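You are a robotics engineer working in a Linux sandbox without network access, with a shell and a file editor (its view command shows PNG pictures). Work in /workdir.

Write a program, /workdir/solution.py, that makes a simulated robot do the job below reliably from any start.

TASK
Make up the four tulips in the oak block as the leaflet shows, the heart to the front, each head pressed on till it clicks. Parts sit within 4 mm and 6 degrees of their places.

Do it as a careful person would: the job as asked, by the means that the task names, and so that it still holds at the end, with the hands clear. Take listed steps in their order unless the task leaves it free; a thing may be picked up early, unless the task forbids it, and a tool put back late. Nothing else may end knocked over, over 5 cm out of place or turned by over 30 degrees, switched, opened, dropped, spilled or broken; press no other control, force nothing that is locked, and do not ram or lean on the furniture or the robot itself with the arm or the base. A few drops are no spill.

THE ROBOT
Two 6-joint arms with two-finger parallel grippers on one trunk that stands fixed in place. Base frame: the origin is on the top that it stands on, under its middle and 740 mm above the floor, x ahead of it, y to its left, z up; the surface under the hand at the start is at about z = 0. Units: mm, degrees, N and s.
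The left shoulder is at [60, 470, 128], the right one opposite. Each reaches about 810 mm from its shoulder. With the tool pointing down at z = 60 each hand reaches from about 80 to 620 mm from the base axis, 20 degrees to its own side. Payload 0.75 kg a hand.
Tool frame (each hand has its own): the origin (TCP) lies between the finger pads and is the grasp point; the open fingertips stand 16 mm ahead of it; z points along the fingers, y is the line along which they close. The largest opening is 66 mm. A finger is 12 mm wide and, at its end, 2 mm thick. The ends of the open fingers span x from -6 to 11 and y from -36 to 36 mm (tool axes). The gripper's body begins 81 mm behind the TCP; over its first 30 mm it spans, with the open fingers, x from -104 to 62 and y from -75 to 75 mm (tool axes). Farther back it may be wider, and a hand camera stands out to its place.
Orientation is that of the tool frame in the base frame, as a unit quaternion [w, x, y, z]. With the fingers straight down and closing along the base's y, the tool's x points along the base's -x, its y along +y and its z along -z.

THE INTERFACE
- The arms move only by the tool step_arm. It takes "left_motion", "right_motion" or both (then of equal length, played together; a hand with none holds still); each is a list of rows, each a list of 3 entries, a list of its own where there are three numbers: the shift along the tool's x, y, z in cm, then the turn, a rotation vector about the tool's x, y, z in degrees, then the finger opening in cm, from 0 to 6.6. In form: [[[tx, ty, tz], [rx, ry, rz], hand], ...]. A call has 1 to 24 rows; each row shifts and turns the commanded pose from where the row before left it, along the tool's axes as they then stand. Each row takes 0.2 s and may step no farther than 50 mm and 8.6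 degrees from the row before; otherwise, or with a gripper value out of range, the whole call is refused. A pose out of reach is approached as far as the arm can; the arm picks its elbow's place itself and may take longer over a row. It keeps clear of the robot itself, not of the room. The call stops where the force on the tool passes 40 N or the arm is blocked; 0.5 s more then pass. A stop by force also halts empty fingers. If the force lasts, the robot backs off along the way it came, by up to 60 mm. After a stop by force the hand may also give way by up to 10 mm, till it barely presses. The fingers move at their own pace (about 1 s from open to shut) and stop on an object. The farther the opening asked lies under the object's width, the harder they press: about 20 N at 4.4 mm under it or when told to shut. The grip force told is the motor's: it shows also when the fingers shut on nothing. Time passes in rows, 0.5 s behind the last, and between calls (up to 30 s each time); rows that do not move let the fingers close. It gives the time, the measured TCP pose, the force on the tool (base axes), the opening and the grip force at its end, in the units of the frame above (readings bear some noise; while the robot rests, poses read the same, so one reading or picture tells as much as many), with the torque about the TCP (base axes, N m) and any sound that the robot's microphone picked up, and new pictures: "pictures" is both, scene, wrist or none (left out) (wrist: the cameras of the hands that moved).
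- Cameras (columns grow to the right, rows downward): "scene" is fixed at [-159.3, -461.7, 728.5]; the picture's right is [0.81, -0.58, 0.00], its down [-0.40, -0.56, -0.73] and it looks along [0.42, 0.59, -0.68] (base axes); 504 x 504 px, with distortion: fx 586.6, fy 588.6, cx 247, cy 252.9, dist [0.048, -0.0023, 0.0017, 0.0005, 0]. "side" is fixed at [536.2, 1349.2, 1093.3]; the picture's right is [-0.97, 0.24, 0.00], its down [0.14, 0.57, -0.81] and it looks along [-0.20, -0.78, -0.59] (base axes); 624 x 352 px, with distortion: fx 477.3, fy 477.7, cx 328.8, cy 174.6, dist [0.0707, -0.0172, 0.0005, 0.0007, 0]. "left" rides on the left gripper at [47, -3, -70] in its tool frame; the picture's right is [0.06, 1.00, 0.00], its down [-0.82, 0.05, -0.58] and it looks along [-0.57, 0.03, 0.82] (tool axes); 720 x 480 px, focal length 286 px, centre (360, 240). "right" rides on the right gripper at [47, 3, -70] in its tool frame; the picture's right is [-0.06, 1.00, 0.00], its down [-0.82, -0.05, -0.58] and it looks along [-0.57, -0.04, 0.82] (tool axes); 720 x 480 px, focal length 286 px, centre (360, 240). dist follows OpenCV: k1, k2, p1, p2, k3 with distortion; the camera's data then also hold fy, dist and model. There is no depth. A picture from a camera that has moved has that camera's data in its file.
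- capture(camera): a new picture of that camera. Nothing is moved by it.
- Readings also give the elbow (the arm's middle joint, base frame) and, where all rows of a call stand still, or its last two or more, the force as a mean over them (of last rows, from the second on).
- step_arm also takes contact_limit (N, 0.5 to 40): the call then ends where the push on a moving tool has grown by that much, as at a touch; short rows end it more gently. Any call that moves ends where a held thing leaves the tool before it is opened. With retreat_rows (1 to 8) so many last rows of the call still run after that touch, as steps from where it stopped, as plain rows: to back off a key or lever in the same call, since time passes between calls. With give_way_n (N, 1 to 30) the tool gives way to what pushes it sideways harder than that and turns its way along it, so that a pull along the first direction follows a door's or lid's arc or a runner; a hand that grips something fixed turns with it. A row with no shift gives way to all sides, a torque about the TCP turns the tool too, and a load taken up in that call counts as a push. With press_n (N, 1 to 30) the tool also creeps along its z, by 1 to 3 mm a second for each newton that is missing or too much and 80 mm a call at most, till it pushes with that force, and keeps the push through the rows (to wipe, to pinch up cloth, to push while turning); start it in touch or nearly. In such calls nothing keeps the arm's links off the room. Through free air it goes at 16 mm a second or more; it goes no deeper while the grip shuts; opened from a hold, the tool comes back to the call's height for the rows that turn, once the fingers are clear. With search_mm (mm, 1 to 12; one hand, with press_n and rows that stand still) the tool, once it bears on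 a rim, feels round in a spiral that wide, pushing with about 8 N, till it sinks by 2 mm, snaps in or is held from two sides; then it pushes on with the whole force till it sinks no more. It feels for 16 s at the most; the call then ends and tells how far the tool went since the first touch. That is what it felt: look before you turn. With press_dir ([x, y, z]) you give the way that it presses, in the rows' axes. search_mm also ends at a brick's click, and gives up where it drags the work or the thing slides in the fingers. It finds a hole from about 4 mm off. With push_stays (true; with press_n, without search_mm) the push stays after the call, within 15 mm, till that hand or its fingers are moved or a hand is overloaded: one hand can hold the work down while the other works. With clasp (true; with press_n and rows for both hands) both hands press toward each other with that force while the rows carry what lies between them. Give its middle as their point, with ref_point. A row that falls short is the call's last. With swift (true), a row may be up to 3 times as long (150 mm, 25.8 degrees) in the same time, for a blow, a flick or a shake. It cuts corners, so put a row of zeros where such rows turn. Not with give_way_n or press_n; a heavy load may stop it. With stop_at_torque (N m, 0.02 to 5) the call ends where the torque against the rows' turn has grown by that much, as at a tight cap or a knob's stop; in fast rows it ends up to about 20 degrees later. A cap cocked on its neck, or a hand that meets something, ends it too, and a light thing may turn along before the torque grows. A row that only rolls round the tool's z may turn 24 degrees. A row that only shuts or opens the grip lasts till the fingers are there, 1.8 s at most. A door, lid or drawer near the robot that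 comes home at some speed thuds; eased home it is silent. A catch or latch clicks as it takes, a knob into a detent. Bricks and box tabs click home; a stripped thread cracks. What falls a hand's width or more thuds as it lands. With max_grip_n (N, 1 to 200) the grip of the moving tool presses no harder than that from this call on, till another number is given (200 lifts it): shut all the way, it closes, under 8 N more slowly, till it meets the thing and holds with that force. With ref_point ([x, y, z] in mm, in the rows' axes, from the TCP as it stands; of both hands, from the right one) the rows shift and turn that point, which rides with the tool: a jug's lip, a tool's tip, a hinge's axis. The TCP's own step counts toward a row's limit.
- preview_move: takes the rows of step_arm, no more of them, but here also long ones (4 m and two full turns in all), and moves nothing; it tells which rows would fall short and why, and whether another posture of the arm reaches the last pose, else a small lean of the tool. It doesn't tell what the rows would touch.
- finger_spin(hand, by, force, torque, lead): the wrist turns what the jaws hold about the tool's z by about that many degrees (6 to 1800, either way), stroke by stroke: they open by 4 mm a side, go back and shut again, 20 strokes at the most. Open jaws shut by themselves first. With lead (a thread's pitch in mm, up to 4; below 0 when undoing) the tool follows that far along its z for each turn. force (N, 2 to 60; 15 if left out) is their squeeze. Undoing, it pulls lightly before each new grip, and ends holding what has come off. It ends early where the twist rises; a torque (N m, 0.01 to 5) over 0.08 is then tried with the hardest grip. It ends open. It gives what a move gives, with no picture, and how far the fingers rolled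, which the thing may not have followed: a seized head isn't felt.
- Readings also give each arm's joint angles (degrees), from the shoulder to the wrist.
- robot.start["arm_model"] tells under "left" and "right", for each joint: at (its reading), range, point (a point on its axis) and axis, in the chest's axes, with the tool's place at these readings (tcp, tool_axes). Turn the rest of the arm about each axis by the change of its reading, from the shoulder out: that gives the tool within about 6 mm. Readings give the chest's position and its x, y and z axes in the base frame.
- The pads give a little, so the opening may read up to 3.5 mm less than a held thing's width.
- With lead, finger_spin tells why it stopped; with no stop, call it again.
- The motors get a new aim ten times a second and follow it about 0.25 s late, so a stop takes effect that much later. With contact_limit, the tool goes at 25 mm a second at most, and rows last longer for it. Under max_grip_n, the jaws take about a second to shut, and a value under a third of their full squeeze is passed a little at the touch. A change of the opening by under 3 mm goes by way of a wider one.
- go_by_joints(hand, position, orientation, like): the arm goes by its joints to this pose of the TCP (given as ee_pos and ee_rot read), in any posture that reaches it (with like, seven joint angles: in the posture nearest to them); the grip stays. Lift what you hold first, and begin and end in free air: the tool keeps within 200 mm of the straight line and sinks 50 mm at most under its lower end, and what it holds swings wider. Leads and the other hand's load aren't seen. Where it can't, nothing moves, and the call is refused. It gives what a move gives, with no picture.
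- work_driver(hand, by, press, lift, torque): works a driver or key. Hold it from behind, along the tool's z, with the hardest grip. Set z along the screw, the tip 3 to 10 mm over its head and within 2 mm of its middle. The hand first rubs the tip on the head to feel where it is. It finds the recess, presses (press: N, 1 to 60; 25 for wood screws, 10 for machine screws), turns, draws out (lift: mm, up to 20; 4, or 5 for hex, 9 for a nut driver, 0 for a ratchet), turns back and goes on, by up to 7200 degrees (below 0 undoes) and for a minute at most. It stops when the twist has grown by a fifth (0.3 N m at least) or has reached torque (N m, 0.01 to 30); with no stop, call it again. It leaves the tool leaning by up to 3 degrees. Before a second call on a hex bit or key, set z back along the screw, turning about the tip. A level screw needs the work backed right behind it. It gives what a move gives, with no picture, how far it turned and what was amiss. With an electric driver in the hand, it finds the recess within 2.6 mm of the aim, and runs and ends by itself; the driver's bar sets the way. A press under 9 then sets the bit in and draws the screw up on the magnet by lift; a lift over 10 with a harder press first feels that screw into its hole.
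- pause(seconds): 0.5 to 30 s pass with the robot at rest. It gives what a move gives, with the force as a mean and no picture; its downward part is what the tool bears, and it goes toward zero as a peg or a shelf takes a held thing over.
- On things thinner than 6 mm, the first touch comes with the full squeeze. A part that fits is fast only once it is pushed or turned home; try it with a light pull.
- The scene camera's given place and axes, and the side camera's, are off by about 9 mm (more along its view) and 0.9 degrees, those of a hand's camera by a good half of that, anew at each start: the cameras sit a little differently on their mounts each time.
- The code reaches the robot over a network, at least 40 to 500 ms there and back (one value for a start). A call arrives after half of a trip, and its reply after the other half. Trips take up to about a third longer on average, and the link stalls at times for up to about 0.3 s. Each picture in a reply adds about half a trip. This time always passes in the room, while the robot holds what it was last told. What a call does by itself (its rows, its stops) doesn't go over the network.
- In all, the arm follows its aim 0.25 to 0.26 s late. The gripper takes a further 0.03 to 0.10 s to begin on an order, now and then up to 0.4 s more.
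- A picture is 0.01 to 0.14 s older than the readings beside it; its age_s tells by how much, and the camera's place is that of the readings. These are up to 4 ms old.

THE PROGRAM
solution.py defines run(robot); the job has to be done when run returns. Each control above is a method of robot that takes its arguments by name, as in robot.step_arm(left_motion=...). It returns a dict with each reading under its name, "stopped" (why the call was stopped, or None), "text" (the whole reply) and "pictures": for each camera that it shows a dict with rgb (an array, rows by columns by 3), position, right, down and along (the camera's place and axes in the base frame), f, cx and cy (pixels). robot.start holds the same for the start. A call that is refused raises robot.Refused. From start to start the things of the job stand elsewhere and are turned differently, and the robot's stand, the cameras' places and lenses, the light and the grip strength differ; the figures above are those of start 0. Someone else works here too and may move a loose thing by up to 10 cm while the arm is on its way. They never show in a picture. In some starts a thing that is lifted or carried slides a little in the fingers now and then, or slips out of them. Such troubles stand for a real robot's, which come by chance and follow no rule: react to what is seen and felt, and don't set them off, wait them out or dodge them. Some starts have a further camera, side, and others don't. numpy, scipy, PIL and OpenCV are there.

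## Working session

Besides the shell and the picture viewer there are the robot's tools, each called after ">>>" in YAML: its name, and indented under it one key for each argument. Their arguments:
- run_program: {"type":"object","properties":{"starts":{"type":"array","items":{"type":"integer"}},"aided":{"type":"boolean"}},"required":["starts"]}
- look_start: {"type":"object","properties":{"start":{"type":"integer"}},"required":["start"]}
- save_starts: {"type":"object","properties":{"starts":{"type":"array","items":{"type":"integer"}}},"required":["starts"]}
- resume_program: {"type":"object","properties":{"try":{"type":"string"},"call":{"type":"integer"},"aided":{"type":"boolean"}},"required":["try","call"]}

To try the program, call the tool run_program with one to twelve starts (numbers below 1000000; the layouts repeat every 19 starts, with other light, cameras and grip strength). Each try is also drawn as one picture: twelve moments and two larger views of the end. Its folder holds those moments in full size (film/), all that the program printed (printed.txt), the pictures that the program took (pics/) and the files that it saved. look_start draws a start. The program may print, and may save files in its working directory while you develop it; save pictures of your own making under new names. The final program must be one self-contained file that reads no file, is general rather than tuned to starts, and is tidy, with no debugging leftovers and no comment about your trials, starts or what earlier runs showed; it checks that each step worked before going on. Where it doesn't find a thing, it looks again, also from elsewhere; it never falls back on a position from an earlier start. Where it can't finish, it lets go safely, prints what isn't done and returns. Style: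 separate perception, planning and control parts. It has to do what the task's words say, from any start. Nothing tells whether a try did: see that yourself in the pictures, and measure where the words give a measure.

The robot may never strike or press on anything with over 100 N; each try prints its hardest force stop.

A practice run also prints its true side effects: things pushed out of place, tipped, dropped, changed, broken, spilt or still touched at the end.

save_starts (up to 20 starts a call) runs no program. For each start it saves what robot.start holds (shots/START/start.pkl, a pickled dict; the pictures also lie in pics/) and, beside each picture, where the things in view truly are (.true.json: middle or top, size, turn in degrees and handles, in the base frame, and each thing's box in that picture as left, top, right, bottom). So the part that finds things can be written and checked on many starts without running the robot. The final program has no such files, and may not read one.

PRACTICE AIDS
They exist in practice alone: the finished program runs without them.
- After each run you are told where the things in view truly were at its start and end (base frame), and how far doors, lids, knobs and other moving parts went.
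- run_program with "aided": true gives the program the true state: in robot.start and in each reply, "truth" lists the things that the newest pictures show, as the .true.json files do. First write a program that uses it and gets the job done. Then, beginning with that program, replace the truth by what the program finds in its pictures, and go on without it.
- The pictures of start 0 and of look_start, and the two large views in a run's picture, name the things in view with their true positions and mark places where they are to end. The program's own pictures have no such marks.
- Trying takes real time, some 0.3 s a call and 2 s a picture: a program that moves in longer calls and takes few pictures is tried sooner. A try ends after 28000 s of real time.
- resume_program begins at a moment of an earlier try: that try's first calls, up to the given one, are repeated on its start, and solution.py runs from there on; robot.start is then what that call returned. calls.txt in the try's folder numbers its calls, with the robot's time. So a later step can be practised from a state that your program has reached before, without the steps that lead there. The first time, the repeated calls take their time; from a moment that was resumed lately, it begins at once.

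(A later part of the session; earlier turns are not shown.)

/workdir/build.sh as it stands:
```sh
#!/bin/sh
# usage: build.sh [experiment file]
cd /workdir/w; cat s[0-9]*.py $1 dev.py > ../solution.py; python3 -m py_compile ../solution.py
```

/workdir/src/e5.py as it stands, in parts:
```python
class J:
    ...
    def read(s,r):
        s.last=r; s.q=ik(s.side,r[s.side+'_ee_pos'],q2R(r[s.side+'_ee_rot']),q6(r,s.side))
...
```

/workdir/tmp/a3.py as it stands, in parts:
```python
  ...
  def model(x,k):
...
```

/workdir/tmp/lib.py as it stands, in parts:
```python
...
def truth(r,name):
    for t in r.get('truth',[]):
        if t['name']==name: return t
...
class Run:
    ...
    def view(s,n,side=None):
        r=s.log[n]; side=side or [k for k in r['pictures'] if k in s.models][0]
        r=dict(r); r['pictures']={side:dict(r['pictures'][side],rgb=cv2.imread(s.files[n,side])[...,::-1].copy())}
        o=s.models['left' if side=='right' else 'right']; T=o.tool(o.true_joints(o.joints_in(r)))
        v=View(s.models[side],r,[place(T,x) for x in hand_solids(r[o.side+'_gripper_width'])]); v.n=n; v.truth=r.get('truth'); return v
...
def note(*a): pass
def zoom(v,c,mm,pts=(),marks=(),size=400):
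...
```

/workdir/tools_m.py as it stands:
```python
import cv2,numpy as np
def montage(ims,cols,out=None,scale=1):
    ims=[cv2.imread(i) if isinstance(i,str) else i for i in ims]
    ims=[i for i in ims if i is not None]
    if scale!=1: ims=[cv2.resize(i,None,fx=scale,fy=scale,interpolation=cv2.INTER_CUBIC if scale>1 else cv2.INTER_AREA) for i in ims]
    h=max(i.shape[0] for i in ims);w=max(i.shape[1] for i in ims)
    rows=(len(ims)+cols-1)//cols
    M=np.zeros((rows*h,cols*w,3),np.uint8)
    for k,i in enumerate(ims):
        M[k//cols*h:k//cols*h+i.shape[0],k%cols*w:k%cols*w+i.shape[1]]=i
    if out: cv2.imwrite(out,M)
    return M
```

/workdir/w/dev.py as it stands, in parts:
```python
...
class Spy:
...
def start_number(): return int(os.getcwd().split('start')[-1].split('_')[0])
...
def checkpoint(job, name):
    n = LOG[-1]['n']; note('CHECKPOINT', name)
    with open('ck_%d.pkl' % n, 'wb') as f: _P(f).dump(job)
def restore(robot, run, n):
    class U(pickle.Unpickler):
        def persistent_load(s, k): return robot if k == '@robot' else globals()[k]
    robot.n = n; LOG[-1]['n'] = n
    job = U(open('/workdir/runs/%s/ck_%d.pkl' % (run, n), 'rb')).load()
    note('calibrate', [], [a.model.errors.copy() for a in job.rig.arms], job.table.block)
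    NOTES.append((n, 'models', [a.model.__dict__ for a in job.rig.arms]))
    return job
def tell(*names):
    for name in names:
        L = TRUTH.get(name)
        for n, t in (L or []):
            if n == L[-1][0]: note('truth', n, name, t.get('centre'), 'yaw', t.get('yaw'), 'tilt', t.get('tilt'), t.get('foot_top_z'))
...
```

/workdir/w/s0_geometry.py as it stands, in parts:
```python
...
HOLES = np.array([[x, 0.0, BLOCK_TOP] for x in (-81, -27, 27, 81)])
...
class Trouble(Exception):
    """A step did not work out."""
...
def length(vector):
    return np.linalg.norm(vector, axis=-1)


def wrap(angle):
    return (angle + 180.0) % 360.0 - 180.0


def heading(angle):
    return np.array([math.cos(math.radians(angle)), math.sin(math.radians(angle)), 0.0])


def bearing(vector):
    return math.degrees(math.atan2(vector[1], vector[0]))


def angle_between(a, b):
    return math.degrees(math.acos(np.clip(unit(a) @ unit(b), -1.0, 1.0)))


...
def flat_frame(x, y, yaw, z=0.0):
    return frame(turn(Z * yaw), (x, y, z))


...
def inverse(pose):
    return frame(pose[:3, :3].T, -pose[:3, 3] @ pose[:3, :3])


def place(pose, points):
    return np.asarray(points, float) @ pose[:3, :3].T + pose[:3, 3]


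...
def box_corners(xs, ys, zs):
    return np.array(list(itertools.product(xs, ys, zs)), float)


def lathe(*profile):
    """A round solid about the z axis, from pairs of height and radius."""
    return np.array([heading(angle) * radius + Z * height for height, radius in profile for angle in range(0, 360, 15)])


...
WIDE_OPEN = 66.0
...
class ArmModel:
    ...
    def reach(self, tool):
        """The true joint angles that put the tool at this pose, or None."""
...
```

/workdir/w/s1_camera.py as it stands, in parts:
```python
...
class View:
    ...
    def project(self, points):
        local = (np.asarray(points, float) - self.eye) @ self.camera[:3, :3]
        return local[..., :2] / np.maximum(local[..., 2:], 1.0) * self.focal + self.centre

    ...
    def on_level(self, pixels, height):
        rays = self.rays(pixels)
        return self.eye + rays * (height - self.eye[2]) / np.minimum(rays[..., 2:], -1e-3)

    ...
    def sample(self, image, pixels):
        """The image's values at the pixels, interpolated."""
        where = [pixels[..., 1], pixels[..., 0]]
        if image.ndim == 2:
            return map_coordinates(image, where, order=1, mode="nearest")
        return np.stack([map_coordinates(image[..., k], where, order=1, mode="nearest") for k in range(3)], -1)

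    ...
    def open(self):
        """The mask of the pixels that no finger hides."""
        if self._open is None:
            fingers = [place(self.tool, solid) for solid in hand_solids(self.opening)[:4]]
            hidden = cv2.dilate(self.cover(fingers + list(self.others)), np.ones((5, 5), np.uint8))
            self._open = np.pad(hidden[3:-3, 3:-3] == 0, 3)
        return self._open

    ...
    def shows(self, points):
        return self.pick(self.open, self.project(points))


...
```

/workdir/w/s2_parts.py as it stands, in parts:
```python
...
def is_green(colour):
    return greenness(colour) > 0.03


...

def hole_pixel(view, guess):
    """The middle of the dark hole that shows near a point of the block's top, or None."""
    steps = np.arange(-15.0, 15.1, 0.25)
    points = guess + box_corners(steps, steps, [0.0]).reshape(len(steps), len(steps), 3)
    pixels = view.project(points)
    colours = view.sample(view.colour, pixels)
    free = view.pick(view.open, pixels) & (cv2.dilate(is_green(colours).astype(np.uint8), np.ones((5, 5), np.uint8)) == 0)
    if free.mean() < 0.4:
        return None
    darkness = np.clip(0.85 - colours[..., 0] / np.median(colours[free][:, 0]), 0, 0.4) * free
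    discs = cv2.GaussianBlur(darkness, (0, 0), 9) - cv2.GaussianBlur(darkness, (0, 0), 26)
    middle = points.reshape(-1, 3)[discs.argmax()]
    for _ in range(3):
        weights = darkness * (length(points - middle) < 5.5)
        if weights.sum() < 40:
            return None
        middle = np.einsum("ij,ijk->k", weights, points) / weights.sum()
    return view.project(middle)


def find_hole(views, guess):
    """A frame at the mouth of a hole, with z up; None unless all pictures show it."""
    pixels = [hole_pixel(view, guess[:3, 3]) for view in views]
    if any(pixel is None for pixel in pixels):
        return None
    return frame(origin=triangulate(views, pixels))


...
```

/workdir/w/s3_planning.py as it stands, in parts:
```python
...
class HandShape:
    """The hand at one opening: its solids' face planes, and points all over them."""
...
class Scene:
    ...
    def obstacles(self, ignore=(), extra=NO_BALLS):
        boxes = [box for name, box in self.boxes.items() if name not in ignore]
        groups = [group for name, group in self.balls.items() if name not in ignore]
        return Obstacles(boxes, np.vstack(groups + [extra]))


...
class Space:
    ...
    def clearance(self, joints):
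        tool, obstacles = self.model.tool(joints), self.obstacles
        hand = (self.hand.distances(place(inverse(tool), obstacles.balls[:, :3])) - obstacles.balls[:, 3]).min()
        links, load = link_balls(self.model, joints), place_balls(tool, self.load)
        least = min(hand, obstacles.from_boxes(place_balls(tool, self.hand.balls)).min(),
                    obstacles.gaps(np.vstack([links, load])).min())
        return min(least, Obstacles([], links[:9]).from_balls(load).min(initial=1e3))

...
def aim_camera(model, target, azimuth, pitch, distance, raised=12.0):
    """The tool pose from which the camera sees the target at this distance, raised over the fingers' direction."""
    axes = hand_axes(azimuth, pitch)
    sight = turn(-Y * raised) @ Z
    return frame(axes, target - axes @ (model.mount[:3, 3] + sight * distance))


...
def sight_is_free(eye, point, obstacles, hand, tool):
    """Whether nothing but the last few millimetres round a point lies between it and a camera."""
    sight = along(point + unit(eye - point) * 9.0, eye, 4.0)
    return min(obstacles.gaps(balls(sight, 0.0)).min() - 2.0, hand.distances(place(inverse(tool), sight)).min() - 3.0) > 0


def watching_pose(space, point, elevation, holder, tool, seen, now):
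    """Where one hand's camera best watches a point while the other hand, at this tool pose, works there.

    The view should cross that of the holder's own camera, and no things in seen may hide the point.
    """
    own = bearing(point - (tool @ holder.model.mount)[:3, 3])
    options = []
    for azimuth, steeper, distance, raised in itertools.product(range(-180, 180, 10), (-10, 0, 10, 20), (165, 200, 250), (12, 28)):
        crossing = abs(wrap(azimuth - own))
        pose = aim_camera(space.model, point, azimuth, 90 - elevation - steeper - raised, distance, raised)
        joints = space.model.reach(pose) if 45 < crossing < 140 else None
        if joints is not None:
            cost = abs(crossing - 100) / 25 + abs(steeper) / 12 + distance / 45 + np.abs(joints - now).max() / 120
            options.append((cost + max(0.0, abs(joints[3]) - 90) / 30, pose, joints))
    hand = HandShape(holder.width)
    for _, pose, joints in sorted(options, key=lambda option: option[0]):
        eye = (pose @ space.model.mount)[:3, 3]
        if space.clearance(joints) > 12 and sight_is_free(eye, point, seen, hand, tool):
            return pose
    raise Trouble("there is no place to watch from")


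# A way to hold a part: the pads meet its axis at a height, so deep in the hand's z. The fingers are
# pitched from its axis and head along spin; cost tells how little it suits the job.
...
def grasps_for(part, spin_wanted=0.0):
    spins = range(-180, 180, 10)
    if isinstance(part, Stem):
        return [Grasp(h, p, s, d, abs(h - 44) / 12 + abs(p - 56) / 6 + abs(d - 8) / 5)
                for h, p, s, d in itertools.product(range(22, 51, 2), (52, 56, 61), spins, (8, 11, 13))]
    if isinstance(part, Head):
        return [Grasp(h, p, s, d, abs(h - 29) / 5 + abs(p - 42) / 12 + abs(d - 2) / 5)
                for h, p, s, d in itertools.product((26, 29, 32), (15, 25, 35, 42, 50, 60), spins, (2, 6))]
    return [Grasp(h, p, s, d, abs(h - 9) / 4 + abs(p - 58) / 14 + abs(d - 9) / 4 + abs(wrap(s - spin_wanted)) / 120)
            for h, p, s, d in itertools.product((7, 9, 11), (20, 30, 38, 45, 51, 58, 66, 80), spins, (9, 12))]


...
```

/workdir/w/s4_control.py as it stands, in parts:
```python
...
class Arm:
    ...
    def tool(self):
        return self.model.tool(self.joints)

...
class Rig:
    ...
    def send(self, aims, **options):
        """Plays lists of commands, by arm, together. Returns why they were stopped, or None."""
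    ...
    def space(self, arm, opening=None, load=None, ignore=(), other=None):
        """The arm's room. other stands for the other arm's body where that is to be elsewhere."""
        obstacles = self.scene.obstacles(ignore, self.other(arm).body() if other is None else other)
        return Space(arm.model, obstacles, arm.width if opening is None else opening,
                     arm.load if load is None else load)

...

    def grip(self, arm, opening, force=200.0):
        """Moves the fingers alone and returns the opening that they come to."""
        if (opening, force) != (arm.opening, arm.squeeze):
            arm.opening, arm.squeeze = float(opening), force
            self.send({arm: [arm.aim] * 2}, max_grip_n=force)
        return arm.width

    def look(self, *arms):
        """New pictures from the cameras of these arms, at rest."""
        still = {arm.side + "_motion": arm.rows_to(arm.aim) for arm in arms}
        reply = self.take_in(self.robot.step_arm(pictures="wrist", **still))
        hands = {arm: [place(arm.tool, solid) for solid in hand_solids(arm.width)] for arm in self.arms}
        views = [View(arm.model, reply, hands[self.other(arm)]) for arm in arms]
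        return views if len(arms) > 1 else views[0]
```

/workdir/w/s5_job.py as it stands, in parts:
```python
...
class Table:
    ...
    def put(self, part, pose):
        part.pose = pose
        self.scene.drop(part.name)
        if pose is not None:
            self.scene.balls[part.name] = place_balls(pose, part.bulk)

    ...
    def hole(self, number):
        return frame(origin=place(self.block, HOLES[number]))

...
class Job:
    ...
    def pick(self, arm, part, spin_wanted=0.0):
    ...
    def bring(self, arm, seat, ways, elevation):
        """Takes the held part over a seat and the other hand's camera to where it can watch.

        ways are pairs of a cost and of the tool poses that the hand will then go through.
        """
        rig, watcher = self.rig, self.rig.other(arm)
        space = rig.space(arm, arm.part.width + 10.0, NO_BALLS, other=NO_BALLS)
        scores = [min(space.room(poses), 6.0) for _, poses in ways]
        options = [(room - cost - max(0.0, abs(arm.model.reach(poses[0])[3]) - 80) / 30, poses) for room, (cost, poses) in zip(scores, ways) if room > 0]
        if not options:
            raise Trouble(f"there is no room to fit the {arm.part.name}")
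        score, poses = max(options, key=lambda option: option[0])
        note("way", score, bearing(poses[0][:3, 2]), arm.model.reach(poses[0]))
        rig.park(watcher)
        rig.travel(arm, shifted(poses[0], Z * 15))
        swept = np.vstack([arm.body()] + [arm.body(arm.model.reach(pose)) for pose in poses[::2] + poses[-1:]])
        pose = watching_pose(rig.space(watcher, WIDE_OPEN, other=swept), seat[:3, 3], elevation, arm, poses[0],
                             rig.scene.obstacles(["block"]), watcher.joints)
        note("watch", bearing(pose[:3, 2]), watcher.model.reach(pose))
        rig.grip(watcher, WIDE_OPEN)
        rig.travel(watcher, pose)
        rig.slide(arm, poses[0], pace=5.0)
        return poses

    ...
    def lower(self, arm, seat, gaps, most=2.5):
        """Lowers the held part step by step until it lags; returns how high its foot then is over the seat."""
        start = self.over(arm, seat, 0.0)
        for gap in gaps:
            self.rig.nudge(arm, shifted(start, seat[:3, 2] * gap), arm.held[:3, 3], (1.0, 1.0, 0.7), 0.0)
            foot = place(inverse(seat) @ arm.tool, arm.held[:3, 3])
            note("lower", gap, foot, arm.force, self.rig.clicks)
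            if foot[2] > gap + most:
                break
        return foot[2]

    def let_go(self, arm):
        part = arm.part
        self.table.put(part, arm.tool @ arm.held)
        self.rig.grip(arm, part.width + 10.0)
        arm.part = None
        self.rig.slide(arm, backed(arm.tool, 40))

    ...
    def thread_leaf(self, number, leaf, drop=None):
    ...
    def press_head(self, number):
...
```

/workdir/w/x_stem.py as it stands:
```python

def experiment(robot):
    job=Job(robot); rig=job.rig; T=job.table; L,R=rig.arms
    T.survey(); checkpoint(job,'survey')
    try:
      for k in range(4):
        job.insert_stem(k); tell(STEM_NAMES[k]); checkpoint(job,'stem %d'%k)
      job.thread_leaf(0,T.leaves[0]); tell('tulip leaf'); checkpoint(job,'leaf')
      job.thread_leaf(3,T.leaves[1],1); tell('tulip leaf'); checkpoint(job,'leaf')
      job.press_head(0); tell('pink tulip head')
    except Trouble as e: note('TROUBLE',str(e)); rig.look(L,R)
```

View /workdir/tmp/a.png

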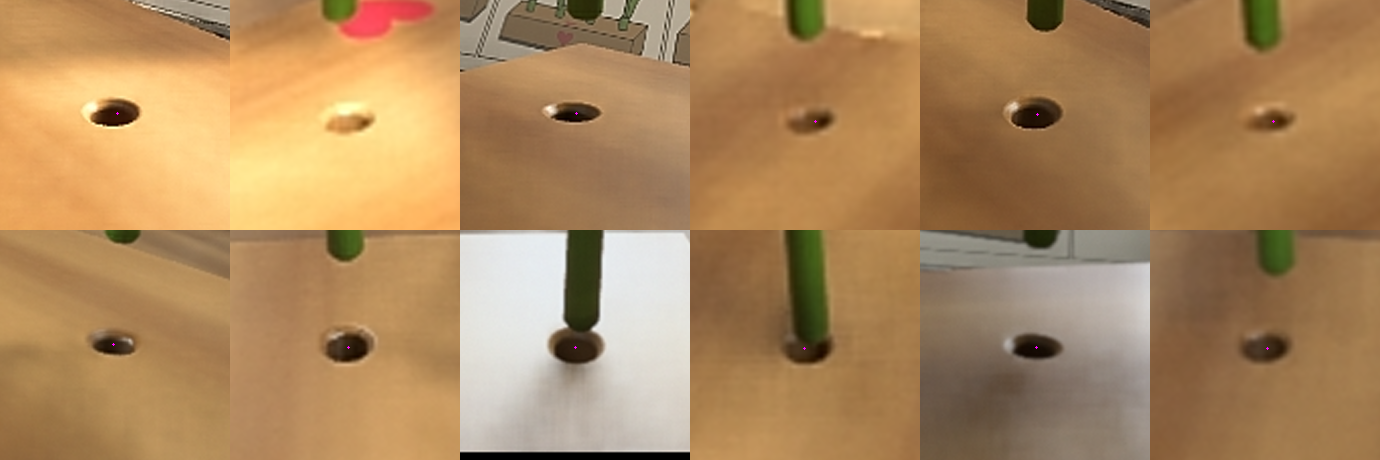

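```bash
cd /workdir; python3 - <<'EOF'
s=open('w/s2_parts.py').read()
a=s.index('def hole_pixel('); b=s.index('def find_hole(')
s=s[:a]+'''def hole_pixel(view, guess):
    """The middle of the hole that shows near a point of the block's top, or None."""
    steps = np.arange(-16.0, 16.1, 0.2)
    pixels = view.project(guess + box_corners(steps, steps, [0.0]).reshape(len(steps), len(steps), 3))
    colours = view.sample(view.colour, pixels)
    hidden = cv2.dilate((is_green(colours) | ~view.pick(view.open, pixels)).astype(np.uint8), np.ones((7, 7), np.uint8)) > 0
    wood = cv2.medianBlur(colours.astype(np.uint8), 81)
    shades = np.log((colours + 15.0) / (wood + 15.0)) * ~hidden[..., None]
    dark = np.clip(-shades[..., :2].mean(-1), 0, 0.4)
    spots = (cv2.GaussianBlur(dark, (0, 0), 11) - cv2.GaussianBlur(dark, (0, 0), 32))[22:-22, 22:-22]
    if spots.max() < 0.025:
        return None
    # Light may fall on the hole's wall, so its extent is that of all that differs from the wood.
    offsets = np.dstack(np.indices(dark.shape)) - 22 - np.unravel_index(spots.argmax(), spots.shape)
    differs = np.where(hidden, 0.4, np.clip(np.abs(shades).max(-1) / spots.max() * 1.2, 0, 1)).astype(np.float32)
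    disc = np.clip(4.6 - length(np.dstack(np.meshgrid(steps, steps))), 0, 0.6).astype(np.float32)
    scores = cv2.filter2D(differs, -1, disc) * (length(offsets) < 13)
    return pixels.reshape(-1, 2)[scores.argmax()]


'''+s[b:]
open('w/s2_parts.py','w').write(s)
EOF
cat > tmp/t24.py <<'EOF'
exec(open('tmp/lib.py').read())
ims=[]
for d in ['015_start5','015_start4','015_start12','015_start2']:
  R=Run(d); k=-1; first=False
  for t in R.notes:
    if t[1]=='watch': k+=1; first=True
    if first and t[1] in('off','unseen') and k<4:
      first=False; n=t[0]
      for side in('left','right'):
        v=R.view(n,side); c=place(R.block,HOLES[k]); p=hole_pixel(v,c)
        ims.append(zoom(v,c,12,[] if p is None else [v.on_level(p,44)+lathe((0,4.25))[::2],v.on_level(p,44)],size=170))
montage(ims,8,'tmp/a.png',1)
EOF
python3 tmp/t24.py
```

```text
(no output)
```

View /workdir/tmp/a.png

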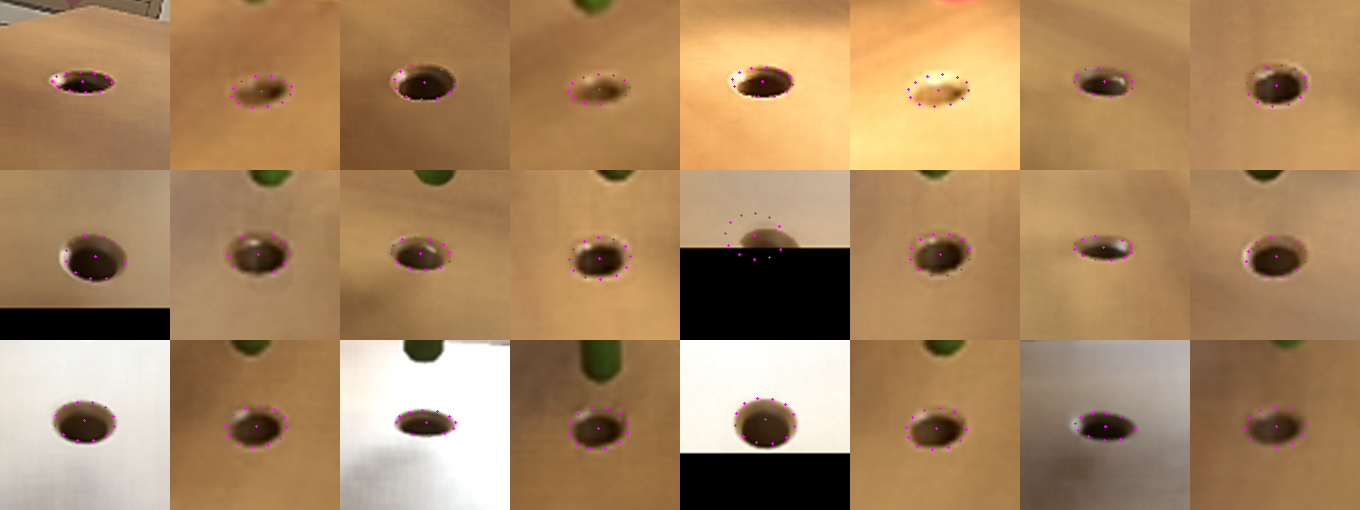

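```bash
cd /workdir; python3 - <<'EOF'
s=open('w/s2_parts.py').read()
s=s.replace('''    return pixels.reshape(-1, 2)[scores.argmax()]
''','''    pixel = pixels.reshape(-1, 2)[scores.argmax()]
    return pixel if view.shows(view.on_level(pixel, guess[2]) + lathe((0, 3.0))).all() else None
''')
open('w/s2_parts.py','w').write(s)
s=open('w/s3_planning.py').read()
s=s.replace("abs(h - 44) / 12","abs(h - 34) / 12").replace("range(22, 51, 2)","range(22, 39, 2)")
a=s.index('def watching_pose('); b=s.index('# A way to hold')
s=s[:a]+'''def watching_poses(space, point, elevation, holder, tool, seen, row, now):
    """Yields the poses, the best first, from which one hand's camera can watch the other work at a point.

    The view should cross that of the holder's own camera, whose hand is at this tool pose. No things
    in seen may hide the point, and the view must not run along the row of stems.
    """
    own = bearing(point - (tool @ holder.model.mount)[:3, 3])
    options = []
    for azimuth, steeper, distance, raised in itertools.product(range(-180, 180, 8), (-8, 0, 10, 20), (150, 180, 215, 255), (12, 28)):
        crossing = abs(wrap(azimuth - own))
        pose = aim_camera(space.model, point, azimuth, 90 - elevation - steeper - raised, distance, raised)
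        joints = space.model.reach(pose) if 40 < crossing < 140 and abs(heading(azimuth) @ row) < 0.955 else None
        if joints is not None:
            cost = abs(crossing - 98) / 25 + abs(steeper - 2) / 10 + distance / 40 + np.abs(joints - now).max() / 120
            options.append((cost + max(0.0, abs(joints[3]) - 90) / 30, pose, joints))
    hand, eyes = HandShape(holder.width), []
    for _, pose, joints in sorted(options, key=lambda option: option[0]):
        eye = (pose @ space.model.mount)[:3, 3]
        if (all(angle_between(eye - point, other - point) > 12 for other in eyes)
                and space.clearance(joints) > 12 and sight_is_free(eye, point, seen, hand, tool)):
            eyes.append(eye)
            yield pose


'''+s[b:]
open('w/s3_planning.py','w').write(s)
s=open('w/s4_control.py').read()
s=s.replace('''    def grip(self''','''    def rub(self, arm, point, radius):
        """Circles a point of the tool by the wrist alone, and keeps up whatever push there is."""
        rates = arm.tool[:3, :3].T @ arm.model.rates(arm.joints, point)[:, 3:5]
        steps = [np.linalg.lstsq(rates, heading(60 * k) * (1.5, 1.0, 0.0) * radius, rcond=None)[0] for k in range(12)]
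        self.send({arm: [arm.aim + np.r_[0.0, 0.0, 0.0, step, 0.0] for step in steps] + [arm.aim] * 2})

    def grip(self''')
open('w/s4_control.py','w').write(s)
s=open('w/s5_job.py').read()
s=s.replace('''        pose = watching_pose(rig.space(watcher, WIDE_OPEN, other=swept), seat[:3, 3], elevation, arm, poses[0],
                             rig.scene.obstacles(["block"]), watcher.joints)
''','''        pose = next(watching_poses(rig.space(watcher, WIDE_OPEN, other=swept), seat[:3, 3], elevation, arm, poses[0],
                                   rig.scene.obstacles(["block"]), self.table.block[:3, 0], watcher.joints), None)
        if pose is None:
            raise Trouble("there is no place to watch from")
''')
s=s.replace('''            if foot[2] > gap + most:
                break
''','''            if foot[2] > gap + most and gap > -9:
                self.rig.rub(arm, arm.held[:3, 3], 1.5)
                foot = place(inverse(seat) @ arm.tool, arm.held[:3, 3])
                note("rubbed", gap, foot, arm.force, self.rig.clicks)
            if foot[2] > gap + most + 2:
                break
''')
open('w/s5_job.py','w').write(s)
open('w/x_leaf.py','w').write('''

def experiment(robot):
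    s=start_number(); job=restore(robot,'015_start%d'%s,{4:208,12:241}[s]); rig=job.rig; T=job.table; L,R=rig.arms
    order=sorted(T.leaves,key=lambda l:-l.pose[2,2])
    try:
      job.thread_leaf(3,order[0]); tell('tulip leaf'); checkpoint(job,'leaf')
      job.thread_leaf(1,order[1],1); tell('tulip leaf'); checkpoint(job,'leaf')
      job.press_head(3); tell('red tulip head')
    except Trouble as e: note('TROUBLE',str(e)); rig.look(L,R)
''')
EOF
./build.sh x_leaf.py
```

```text
(no output)
```

>>> resume_program:
  try: "015_start4"
  call: 208
  aided: true

```text
start 4: the program ran to its end; ended at 589 s after 40 calls; force stops 0; side effects: ts leaf1 is still touched; picture: runs/016_start4/film.png
truly, at the start (base frame, mm): oak block middle [290.0, 61.0, 22.0], turned -81.0 degrees; short stem middle [268.0, 316.0, 21.0], turned -127.0 degrees; tulip leaf middle [445.0, -140.0, 16.0], turned -42.0 degrees; longest stem middle [317.0, 380.0, 21.0], turned -127.0 degrees; tulip leaf middle [445.0, -205.0, 51.0], turned -89.0 degrees; long stem middle [341.0, 412.0, 21.0], turned -127.0 degrees; tulip leaf middle [529.0, -112.0, 6.0], turned -161.0 degrees; shortest stem middle [292.0, 348.0, 21.0], turned -127.0 degrees; tulip leaf middle [511.0, -204.0, 51.0], turned -89.0 degrees; pink tulip head middle [300.0, -207.0, 39.0], turned 91.0 degrees; white tulip head middle [364.0, -140.0, 39.0], turned 91.0 degrees; yellow tulip head middle [298.0, -141.0, 39.0], turned 91.0 degrees; red tulip head middle [385.0, -207.0, 39.0], turned -135.0 degrees; peg board middle [398.0, -172.0, 13.0], turned -89.0 degrees; leaflet middle [591.0, 196.0, 133.0], turned -86.0 degrees; folded pink t-shirt middle [315.0, -420.0, 30.0], turned -89.0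 degrees
truly, at the end (base frame, mm): oak block middle [290.0, 61.0, 22.0], turned -81.0 degrees; short stem middle [277.0, 140.0, 93.0], turned 156.0 degrees; tulip leaf middle [445.0, -140.0, 16.0], turned -42.0 degrees; longest stem middle [288.0, 88.0, 118.0], turned -63.0 degrees; tulip leaf middle [315.0, -25.0, 147.0], turned -111.0 degrees; long stem middle [293.0, 34.0, 105.0], turned 127.0 degrees; tulip leaf middle [529.0, -112.0, 6.0], turned -161.0 degrees; shortest stem middle [304.0, -20.0, 80.0], turned -74.0 degrees; tulip leaf middle [511.0, -204.0, 51.0], turned -89.0 degrees; pink tulip head middle [300.0, -207.0, 39.0], turned 91.0 degrees; white tulip head middle [364.0, -140.0, 39.0], turned 91.0 degrees; yellow tulip head middle [298.0, -141.0, 39.0], turned 91.0 degrees; red tulip head middle [385.0, -207.0, 39.0], turned -135.0 degrees; peg board middle [398.0, -172.0, 13.0], turned -89.0 degrees; stem rest middle [302.0, 365.0, 12.0], turned -127.0 degrees; leaflet middle [591.0, 196.0, 133.0], turned -86.0 degrees
```

```bash
cd /workdir; grep -v settle runs/016_start4/notes.txt | cut -c1-130
```

```text
208 t499 calibrate [] [[ 0.79 -0.07 -0.01  0.2  -3.21 -2.46  0.02  0.12 -0.02 -0.14 -0.09 -0.26  0.41 -0.28 -0.01 -0.25  6.94  4.1
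208 t499 grasp leaf 2 [9, 45, 80, 12, 2.12] 0.30
214 t522 again 0.73 [0.08 0.1  0.24] T[ 431.5 -209.2   14.1] z[ 0.05 -0.01  1.  ] x[ 1.    0.   -0.05] T[ 431.4 -209.3   13.8] z[ 
219 t530 gripped 13.40 [0.5  0.05 0.25]
221 t535 way 4.86 50.00 [ 65.63   4.42 104.92 -23.33  28.75  31.91]
223 t544 watch -44.00 [ 82.03  -5.35 119.81 -54.61  35.38  75.62]
228 t556 held 0.85 [0.68 0.49 0.45] [ 2.62  3.88 -6.04] T[308.1 -26.5 166.3] z[-0.05  0.11  0.99] x[ 0.88 -0.46  0.1 ]
228 t556 off [ 2.6  -3.6  16.97] 6.68 T[305.5 -23.1 149.2] z[0.   0.01 1.  ] x[ 1. -0. -0.]
232 t562 held 0.89 [ 0.12 -0.    0.12] [ 0.05 -0.01 -0.09] T[305.5 -22.6 158. ] z[0.   0.04 1.  ] x[ 0.88 -0.47  0.01]
232 t562 off [-0.02  0.42  8.61] 1.32 T[305.5 -23.2 149.4] z[0.   0.01 1.  ] x[ 1. -0. -0.]
235 t567 held 0.86 [ 0.33 -0.5  -0.48] [-3.69 -1.7  -1.98] T[305.1 -23.4 152.1] z[-0.01 -0.02  1.  ] x[ 0.91 -0.41 -0.  ]
235 t567 off [0.04 0.56 2.47] 2.17 T[305.1 -24.  149.6] z[0.   0.01 1.  ] x[ 1. -0. -0.]
236 t569 lower 0.00 [-0.2  -0.81  0.94] [ 0.4  0.9 -1.3] 0
237 t570 lower -3.00 [-1.03  0.13 -0.76] [-1.6 -3.5 -0.9] 0
238 t572 lower -6.00 [ 0.27 -0.43 -4.34] [-1.  -1.6 -1.1] 0
239 t574 lower -9.00 [-0.28 -0.16 -7.8 ] [ 1.4  4.1 -0.7] 0
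240 t576 lower -12.00 [  0.01  -0.73 -11.09] [-0.1 -0.3  0.3] 0
241 t578 lower -15.00 [  0.21  -0.76 -14.22] [1.8 3.4 1.3] 0
242 t579 lower -18.00 [  0.11   0.04 -16.52] [1.8 7.3 2.3] 0
243 t581 lower -21.00 [ -1.61  -1.38 -23.49] [-0.3  0.2 -1.8] 0
244 t583 lower -24.00 [ -0.69  -0.1  -22.32] [ 1.   1.1 -0.8] 0
245 t584 CHECKPOINT threaded
246 t586 down [  0.57  -1.14 -31.54] [ 0.6 -2.2 -1.4]
247 t588 down [  1.06  -0.07 -42.03] [1.8 2.3 1.4]
247 t588 TROUBLE the right arm can't reach a pose
248 t589 end cpu 6.95 wall 118.70
```

```bash
cd /workdir; cat > w/x_leaf.py <<'EOF'


def experiment(robot):
    s=start_number(); job=restore(robot,'016_start4',245); rig=job.rig; T=job.table; L,R=rig.arms
    try:
      leaf=R.part; rig.look(L,R); tell('tulip leaf')
      rig.grip(R,22); note(Spy.last['text'][-300:]); rig.look(L,R); tell('tulip leaf')
      job.let_go(R); rig.look(L,R); tell('tulip leaf')
      T.put(leaf,T.hole(3)@flat_frame(0,0,bearing(leaf.pose[:3,0]))); checkpoint(job,'leaf')
      job.press_head(3); tell('red tulip head'); checkpoint(job,'head')
      job.press_head(1); tell('white tulip head'); checkpoint(job,'head')
    except Trouble as e: note('TROUBLE',str(e)); rig.look(L,R)
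EOF
./build.sh x_leaf.py; tail -3 runs/016_start4/calls.txt; head -2 runs/016_start4/calls.txt
```

```text
246 586.0 s step_arm
247 588.2 s step_arm
248 589.0 s step_arm
1 4.0 s step_arm
2 7.7 s step_arm
```

>>> resume_program:
  try: "016_start4"
  call: 245
  aided: true

```text
start 4: the program ran to its end; ended at 728 s after 69 calls; force stops 0; side effects: ts head1 is still touched; picture: runs/017_start4/film.png
truly, at the start (base frame, mm): oak block middle [290.0, 61.0, 22.0], turned -81.0 degrees; short stem middle [268.0, 316.0, 21.0], turned -127.0 degrees; tulip leaf middle [445.0, -140.0, 16.0], turned -42.0 degrees; longest stem middle [317.0, 380.0, 21.0], turned -127.0 degrees; tulip leaf middle [445.0, -205.0, 51.0], turned -89.0 degrees; long stem middle [341.0, 412.0, 21.0], turned -127.0 degrees; tulip leaf middle [529.0, -112.0, 6.0], turned -161.0 degrees; shortest stem middle [292.0, 348.0, 21.0], turned -127.0 degrees; tulip leaf middle [511.0, -204.0, 51.0], turned -89.0 degrees; pink tulip head middle [300.0, -207.0, 39.0], turned 91.0 degrees; white tulip head middle [364.0, -140.0, 39.0], turned 91.0 degrees; yellow tulip head middle [298.0, -141.0, 39.0], turned 91.0 degrees; red tulip head middle [385.0, -207.0, 39.0], turned -135.0 degrees; peg board middle [398.0, -172.0, 13.0], turned -89.0 degrees; leaflet middle [591.0, 196.0, 133.0], turned -86.0 degrees; folded pink t-shirt middle [315.0, -420.0, 30.0], turned -89.0 degrees
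truly, at the end (base frame, mm): oak block middle [290.0, 61.0, 22.0], turned -81.0 degrees; short stem middle [277.0, 140.0, 93.0], turned 156.0 degrees; tulip leaf middle [445.0, -140.0, 16.0], turned -42.0 degrees; longest stem middle [288.0, 88.0, 118.0], turned -63.0 degrees; tulip leaf middle [314.0, -10.0, 85.0], turned -47.0 degrees; long stem middle [293.0, 34.0, 105.0], turned 127.0 degrees; tulip leaf middle [529.0, -112.0, 6.0], turned -161.0 degrees; shortest stem middle [304.0, -19.0, 80.0], turned -42.0 degrees; tulip leaf middle [511.0, -203.0, 51.0], turned -89.0 degrees; pink tulip head middle [300.0, -208.0, 39.0], turned 91.0 degrees; white tulip head middle [361.0, -143.0, 79.0], turned 92.0 degrees; yellow tulip head middle [298.0, -142.0, 39.0], turned 91.0 degrees; red tulip head middle [302.0, -17.0, 174.0], turned 137.0 degrees; peg board middle [398.0, -172.0, 13.0], turned -89.0 degrees; stem rest middle [302.0, 365.0, 12.0], turned -127.0 degrees; folded pink t-shirt middle [323.0, -417.0, 10.0], turned -91.0 degrees
```

```bash
cd /workdir; grep -v settle runs/017_start4/notes.txt | cut -c1-130
```

```text
245 t584 calibrate [] [[ 0.79 -0.07 -0.01  0.2  -3.21 -2.46  0.02  0.12 -0.02 -0.14 -0.09 -0.26  0.41 -0.28 -0.01 -0.25  6.94  4.1
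246 t584 truth 246 tulip leaf [445.00, -140.00, 16.00] yaw -42.00 tilt 74 [-13.00, 46.00]
246 t584 truth 246 tulip leaf [315.00, -26.00, 167.00] yaw -109.00 tilt 4 [126.00, 209.00]
246 t584 truth 246 tulip leaf [529.00, -112.00, 6.00] yaw -161.00 tilt 81 [-21.00, 33.00]
246 t584 truth 246 tulip leaf [511.00, -204.00, 51.00] yaw -89.00 tilt 3 [9.00, 93.00]
247 t586 er_width: 21.8
right_finger_force: 0.1
right_joint angles: [64.5, 6.1, 0.0, 111.4, -22.4, 15.9, 32.2]
right_elbow: [97.8, -387.4, 419.0]
right joints allow a turn about the tool's z of: [140.0, -210.0]
chest position: [-0.1, 0.2, 128.1]
chest axes: [[1.0, 0.0, 0.0], [0.0, 1.0, 0.0], [0.0, 0.0, 1.0]]
248 t587 truth 248 tulip leaf [445.00, -140.00, 16.00] yaw -42.00 tilt 74 [-13.00, 46.00]
248 t587 truth 248 tulip leaf [311.00, -16.00, 124.00] yaw -92.00 tilt 6 [80.00, 167.00]
248 t587 truth 248 tulip leaf [529.00, -112.00, 6.00] yaw -161.00 tilt 81 [-21.00, 33.00]
248 t587 truth 248 tulip leaf [511.00, -204.00, 51.00] yaw -89.00 tilt 3 [9.00, 93.00]
251 t591 truth 251 tulip leaf [445.00, -140.00, 16.00] yaw -42.00 tilt 74 [-13.00, 46.00]
251 t591 truth 251 tulip leaf [312.00, -7.00, 84.00] yaw -38.00 tilt 5 [42.00, 127.00]
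251 t591 truth 251 tulip leaf [529.00, -112.00, 6.00] yaw -161.00 tilt 81 [-21.00, 33.00]
251 t591 truth 251 tulip leaf [511.00, -204.00, 51.00] yaw -89.00 tilt 3 [9.00, 93.00]
251 t591 CHECKPOINT leaf
251 t591 grasp red head [29, 42, 160, 2, 0.00] 3.96
257 t615 again 0.86 [ 0.93  0.19 -1.19] T[ 384.  -211.3   12. ] z[ 0.03 -0.02  1.  ] x[ 1.    0.02 -0.03] T[ 383.  -211.5   13.2] 
262 t624 gripped 31.20 [0.49 0.44 0.29]
264 t628 way 6.00 0.00 [ 75.8   21.07  77.23 -42.35  74.36  85.01]
266 t639 watch -124.00 [  35.88   26.9    79.63   55.49   78.9  -102.46]
270 t650 held 0.77 [-0.15  0.37 -0.03] [ 0.3   5.35 -1.04] T[302.3 -24.6 165.8] z[0.09 0.01 1.  ] x[-0.93 -0.35  0.09]
270 t650 off [-1.85 -5.83 17.34] 6.69 T[304.6 -19.1 148.4] z[-0.03  0.02  1.  ] x[1.   0.   0.03]
273 t654 held 0.74 [-0.07  0.15  0.41] [-0.11 -0.04 -0.7 ] T[304.7 -19.2 157.5] z[-0.02  0.02  1.  ] x[-0.93 -0.36 -0.02]
273 t654 off [ 0.06 -0.07  9.12] 0.32 T[304.9 -19.3 148.4] z[-0.02  0.02  1.  ] x[1.   0.   0.02]
275 t657 unseen None
276 t658 held 0.72 [-0.02  0.14 -0.04] [-0.06  0.21 -0.52] T[304.6 -19.2 151.7] z[-0.02  0.02  1.  ] x[-0.93 -0.37 -0.01]
276 t658 off [-0.18  0.16  3.43] 0.30 T[304.8 -19.4 148.3] z[-0.02  0.02  1.  ] x[1.   0.   0.02]
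276 t658 CHECKPOINT head over
277 t660 lower 0.00 [0.5  0.36 1.64] [0.1 1.9 1.1] 0
278 t662 lower -2.00 [ 0.19  0.67 -0.2 ] [0.5 5.7 1.7] 0
279 t663 lower -4.00 [ 1.05  0.28 -2.58] [-0.3 -3.4 -0.3] 0
280 t665 lower -6.00 [ 1.17  0.52 -2.96] [0.1 2.3 1.7] 0
281 t668 rubbed -6.00 [ 0.89 -0.14 -3.66] [-0.1  2.9  1.4] 0
283 t670 press 5 [ 0.44  0.18 -5.44] [1.7 7.  6.4] 0
285 t672 press 10 [-0.99 -0.13 -6.74] [ 0.3 -1.   6.2] 0
287 t674 press 15 [-1.6  -0.06 -7.67] [ 0.7  3.4 12.5] 0
289 t676 press 20 [-1.85 -0.2  -8.19] [ 1.5  2.4 15.3] 0
291 t678 press 25 [-2.32 -0.76 -9.35] [ 1.3  5.  19.8] 0
293 t680 press 30 [ -3.21  -2.52 -12.82] [ 0.8  1.2 20.2] 0
295 t682 press 35 [ -3.93  -3.45 -19.67] [ 1.9  2.2 19.8] 0
300 t688 truth 300 red tulip head [300.00, -20.00, 170.00] yaw 68.00 tilt 2 [141.00, 200.00]
300 t688 CHECKPOINT head
300 t688 grasp white head [29, 42, 120, 2, 0.00] 3.83
307 t715 again 0.86 [-0.53 -1.69 -1.62] T[ 365.1 -143.4   11.9] z[-0.01 -0.06  1.  ] x[ 1.   -0.01  0.01] T[ 365.7 -141.7   13.5] 
311 t722 gripped 31.50 [-0.08  0.04  0.3 ]
313 t727 way 6.00 20.00 [ 78.31  38.18  34.04 -34.94  83.81  54.59]
313 t727 TROUBLE the right arm can't reach a pose
314 t728 end cpu 4.10 wall 219.03
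```

```bash
cd /workdir; cat > tmp/t25.py <<'EOF'
exec(open('tmp/lib.py').read())
R=Run('017_start4')
for r in R.log[246:]:
    t=truth(r,'red tulip head'); s=truth(r,'shortest stem')
    extra=[l for l in r['text'].split('\n') if not l.startswith(('left_','right_','chest','time_s','left j','right j'))]
    if r['n']>274 and r['n']<303 or any('sound' in l.lower() or 'heard' in l for l in extra): print(r['n'],r['right_gripper_width'],r['right_finger_force'],t and (t['centre'],t['tilt'],t['yaw']),s and (s['centre'],s['tilt']),[e[:80] for e in extra if 'pic' not in e][:3])
print(list(R.log[290].keys()))
ims=[]
for n in (276,282,288,292,296,300):
    for side in ('right','left'):
        v=R.view(n,side); ims.append(zoom(v,np.array([304,-19,160.]),42,size=230))
montage(ims[::2]+ims[1::2],6,'tmp/a.png',1)
EOF
python3 tmp/t25.py
```

```text
275 31.2 18.9 ([303.0, -16.0, 180.0], 3, 65.0) ([304.0, -18.0, 80.0], 2) []
276 31.2 18.6 ([303.0, -16.0, 180.0], 3, 65.0) ([304.0, -18.0, 80.0], 2) []
277 31.2 18.2 ([303.0, -15.0, 179.0], 4, 65.0) ([304.0, -18.0, 80.0], 2) []
278 31.2 19.2 ([303.0, -15.0, 177.0], 4, 65.0) ([304.0, -17.0, 80.0], 2) []
279 31.2 19.1 ([304.0, -16.0, 174.0], 4, 66.0) ([305.0, -18.0, 80.0], 2) []
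280 31.2 19.0 ([304.0, -15.0, 174.0], 4, 66.0) ([305.0, -17.0, 80.0], 2) []
281 31.2 18.8 ([304.0, -16.0, 173.0], 4, 65.0) ([305.0, -18.0, 80.0], 2) []
282 31.2 19.0 ([303.0, -16.0, 173.0], 4, 65.0) ([305.0, -18.0, 80.0], 2) []
283 31.2 18.6 ([303.0, -16.0, 171.0], 4, 65.0) ([304.0, -18.0, 80.0], 2) ['heard: snap']
284 31.2 18.8 ([303.0, -16.0, 171.0], 4, 66.0) ([304.0, -18.0, 80.0], 2) []
285 31.2 19.4 ([302.0, -16.0, 170.0], 3, 65.0) ([303.0, -18.0, 80.0], 2) []
286 31.2 18.9 ([302.0, -16.0, 170.0], 3, 65.0) ([303.0, -18.0, 80.0], 2) []
287 31.2 18.7 ([301.0, -16.0, 169.0], 3, 66.0) ([303.0, -18.0, 80.0], 2) []
288 31.1 18.6 ([301.0, -16.0, 169.0], 2, 66.0) ([303.0, -18.0, 80.0], 2) []
289 31.1 18.2 ([301.0, -16.0, 169.0], 1, 66.0) ([303.0, -18.0, 80.0], 2) []
290 31.1 18.4 ([301.0, -16.0, 169.0], 1, 66.0) ([302.0, -18.0, 80.0], 2) []
291 31.1 18.3 ([301.0, -17.0, 169.0], 3, 66.0) ([302.0, -18.0, 79.0], 2) []
292 31.2 17.7 ([301.0, -17.0, 169.0], 4, 66.0) ([301.0, -18.0, 79.0], 3) []
293 31.0 17.7 ([301.0, -19.0, 169.0], 5, 67.0) ([301.0, -19.0, 79.0], 3) []
294 30.9 17.5 ([301.0, -19.0, 169.0], 5, 67.0) ([302.0, -19.0, 79.0], 2) []
295 30.8 17.7 ([301.0, -20.0, 169.0], 5, 68.0) ([302.0, -19.0, 79.0], 2) []
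296 25.1 16.9 ([298.0, -20.0, 169.0], 3, 68.0) ([302.0, -20.0, 80.0], 2) []
297 25.1 16.4 ([298.0, -20.0, 170.0], 3, 68.0) ([302.0, -20.0, 80.0], 2) []
298 43.5 0.1 ([300.0, -20.0, 170.0], 2, 68.0) ([303.0, -20.0, 80.0], 1) []
299 43.5 0.0 ([300.0, -20.0, 170.0], 2, 68.0) ([303.0, -20.0, 80.0], 1) []
300 43.5 0.0 ([300.0, -20.0, 170.0], 2, 68.0) ([303.0, -20.0, 80.0], 1) []
301 43.5 0.0 ([300.0, -20.0, 170.0], 2, 68.0) ([303.0, -20.0, 80.0], 1) []
302 43.5 0.0 ([300.0, -20.0, 170.0], 2, 68.0) ([303.0, -20.0, 80.0], 1) []
['stopped', 'text', 'time_s', 'left_ee_pos', 'left_ee_rot', 'left_force', 'left_mean force', 'left_wrist_torque', 'left_gripper_width', 'left_finger_force', 'left_joint angles', 'left_elbow', 'right_ee_pos', 'right_ee_rot', 'right_force', 'right_mean force', 'right_wrist_torque', 'right_gripper_width', 'right_finger_force', 'right_joint angles', 'right_elbow', "left joints allow a turn about the tool's z of", "right joints allow a turn about the tool's z of", 'chest position', 'chest axes', 'truth', 'pictures', 'n', 'call', 'kw', 'wall', 'cpu']
```

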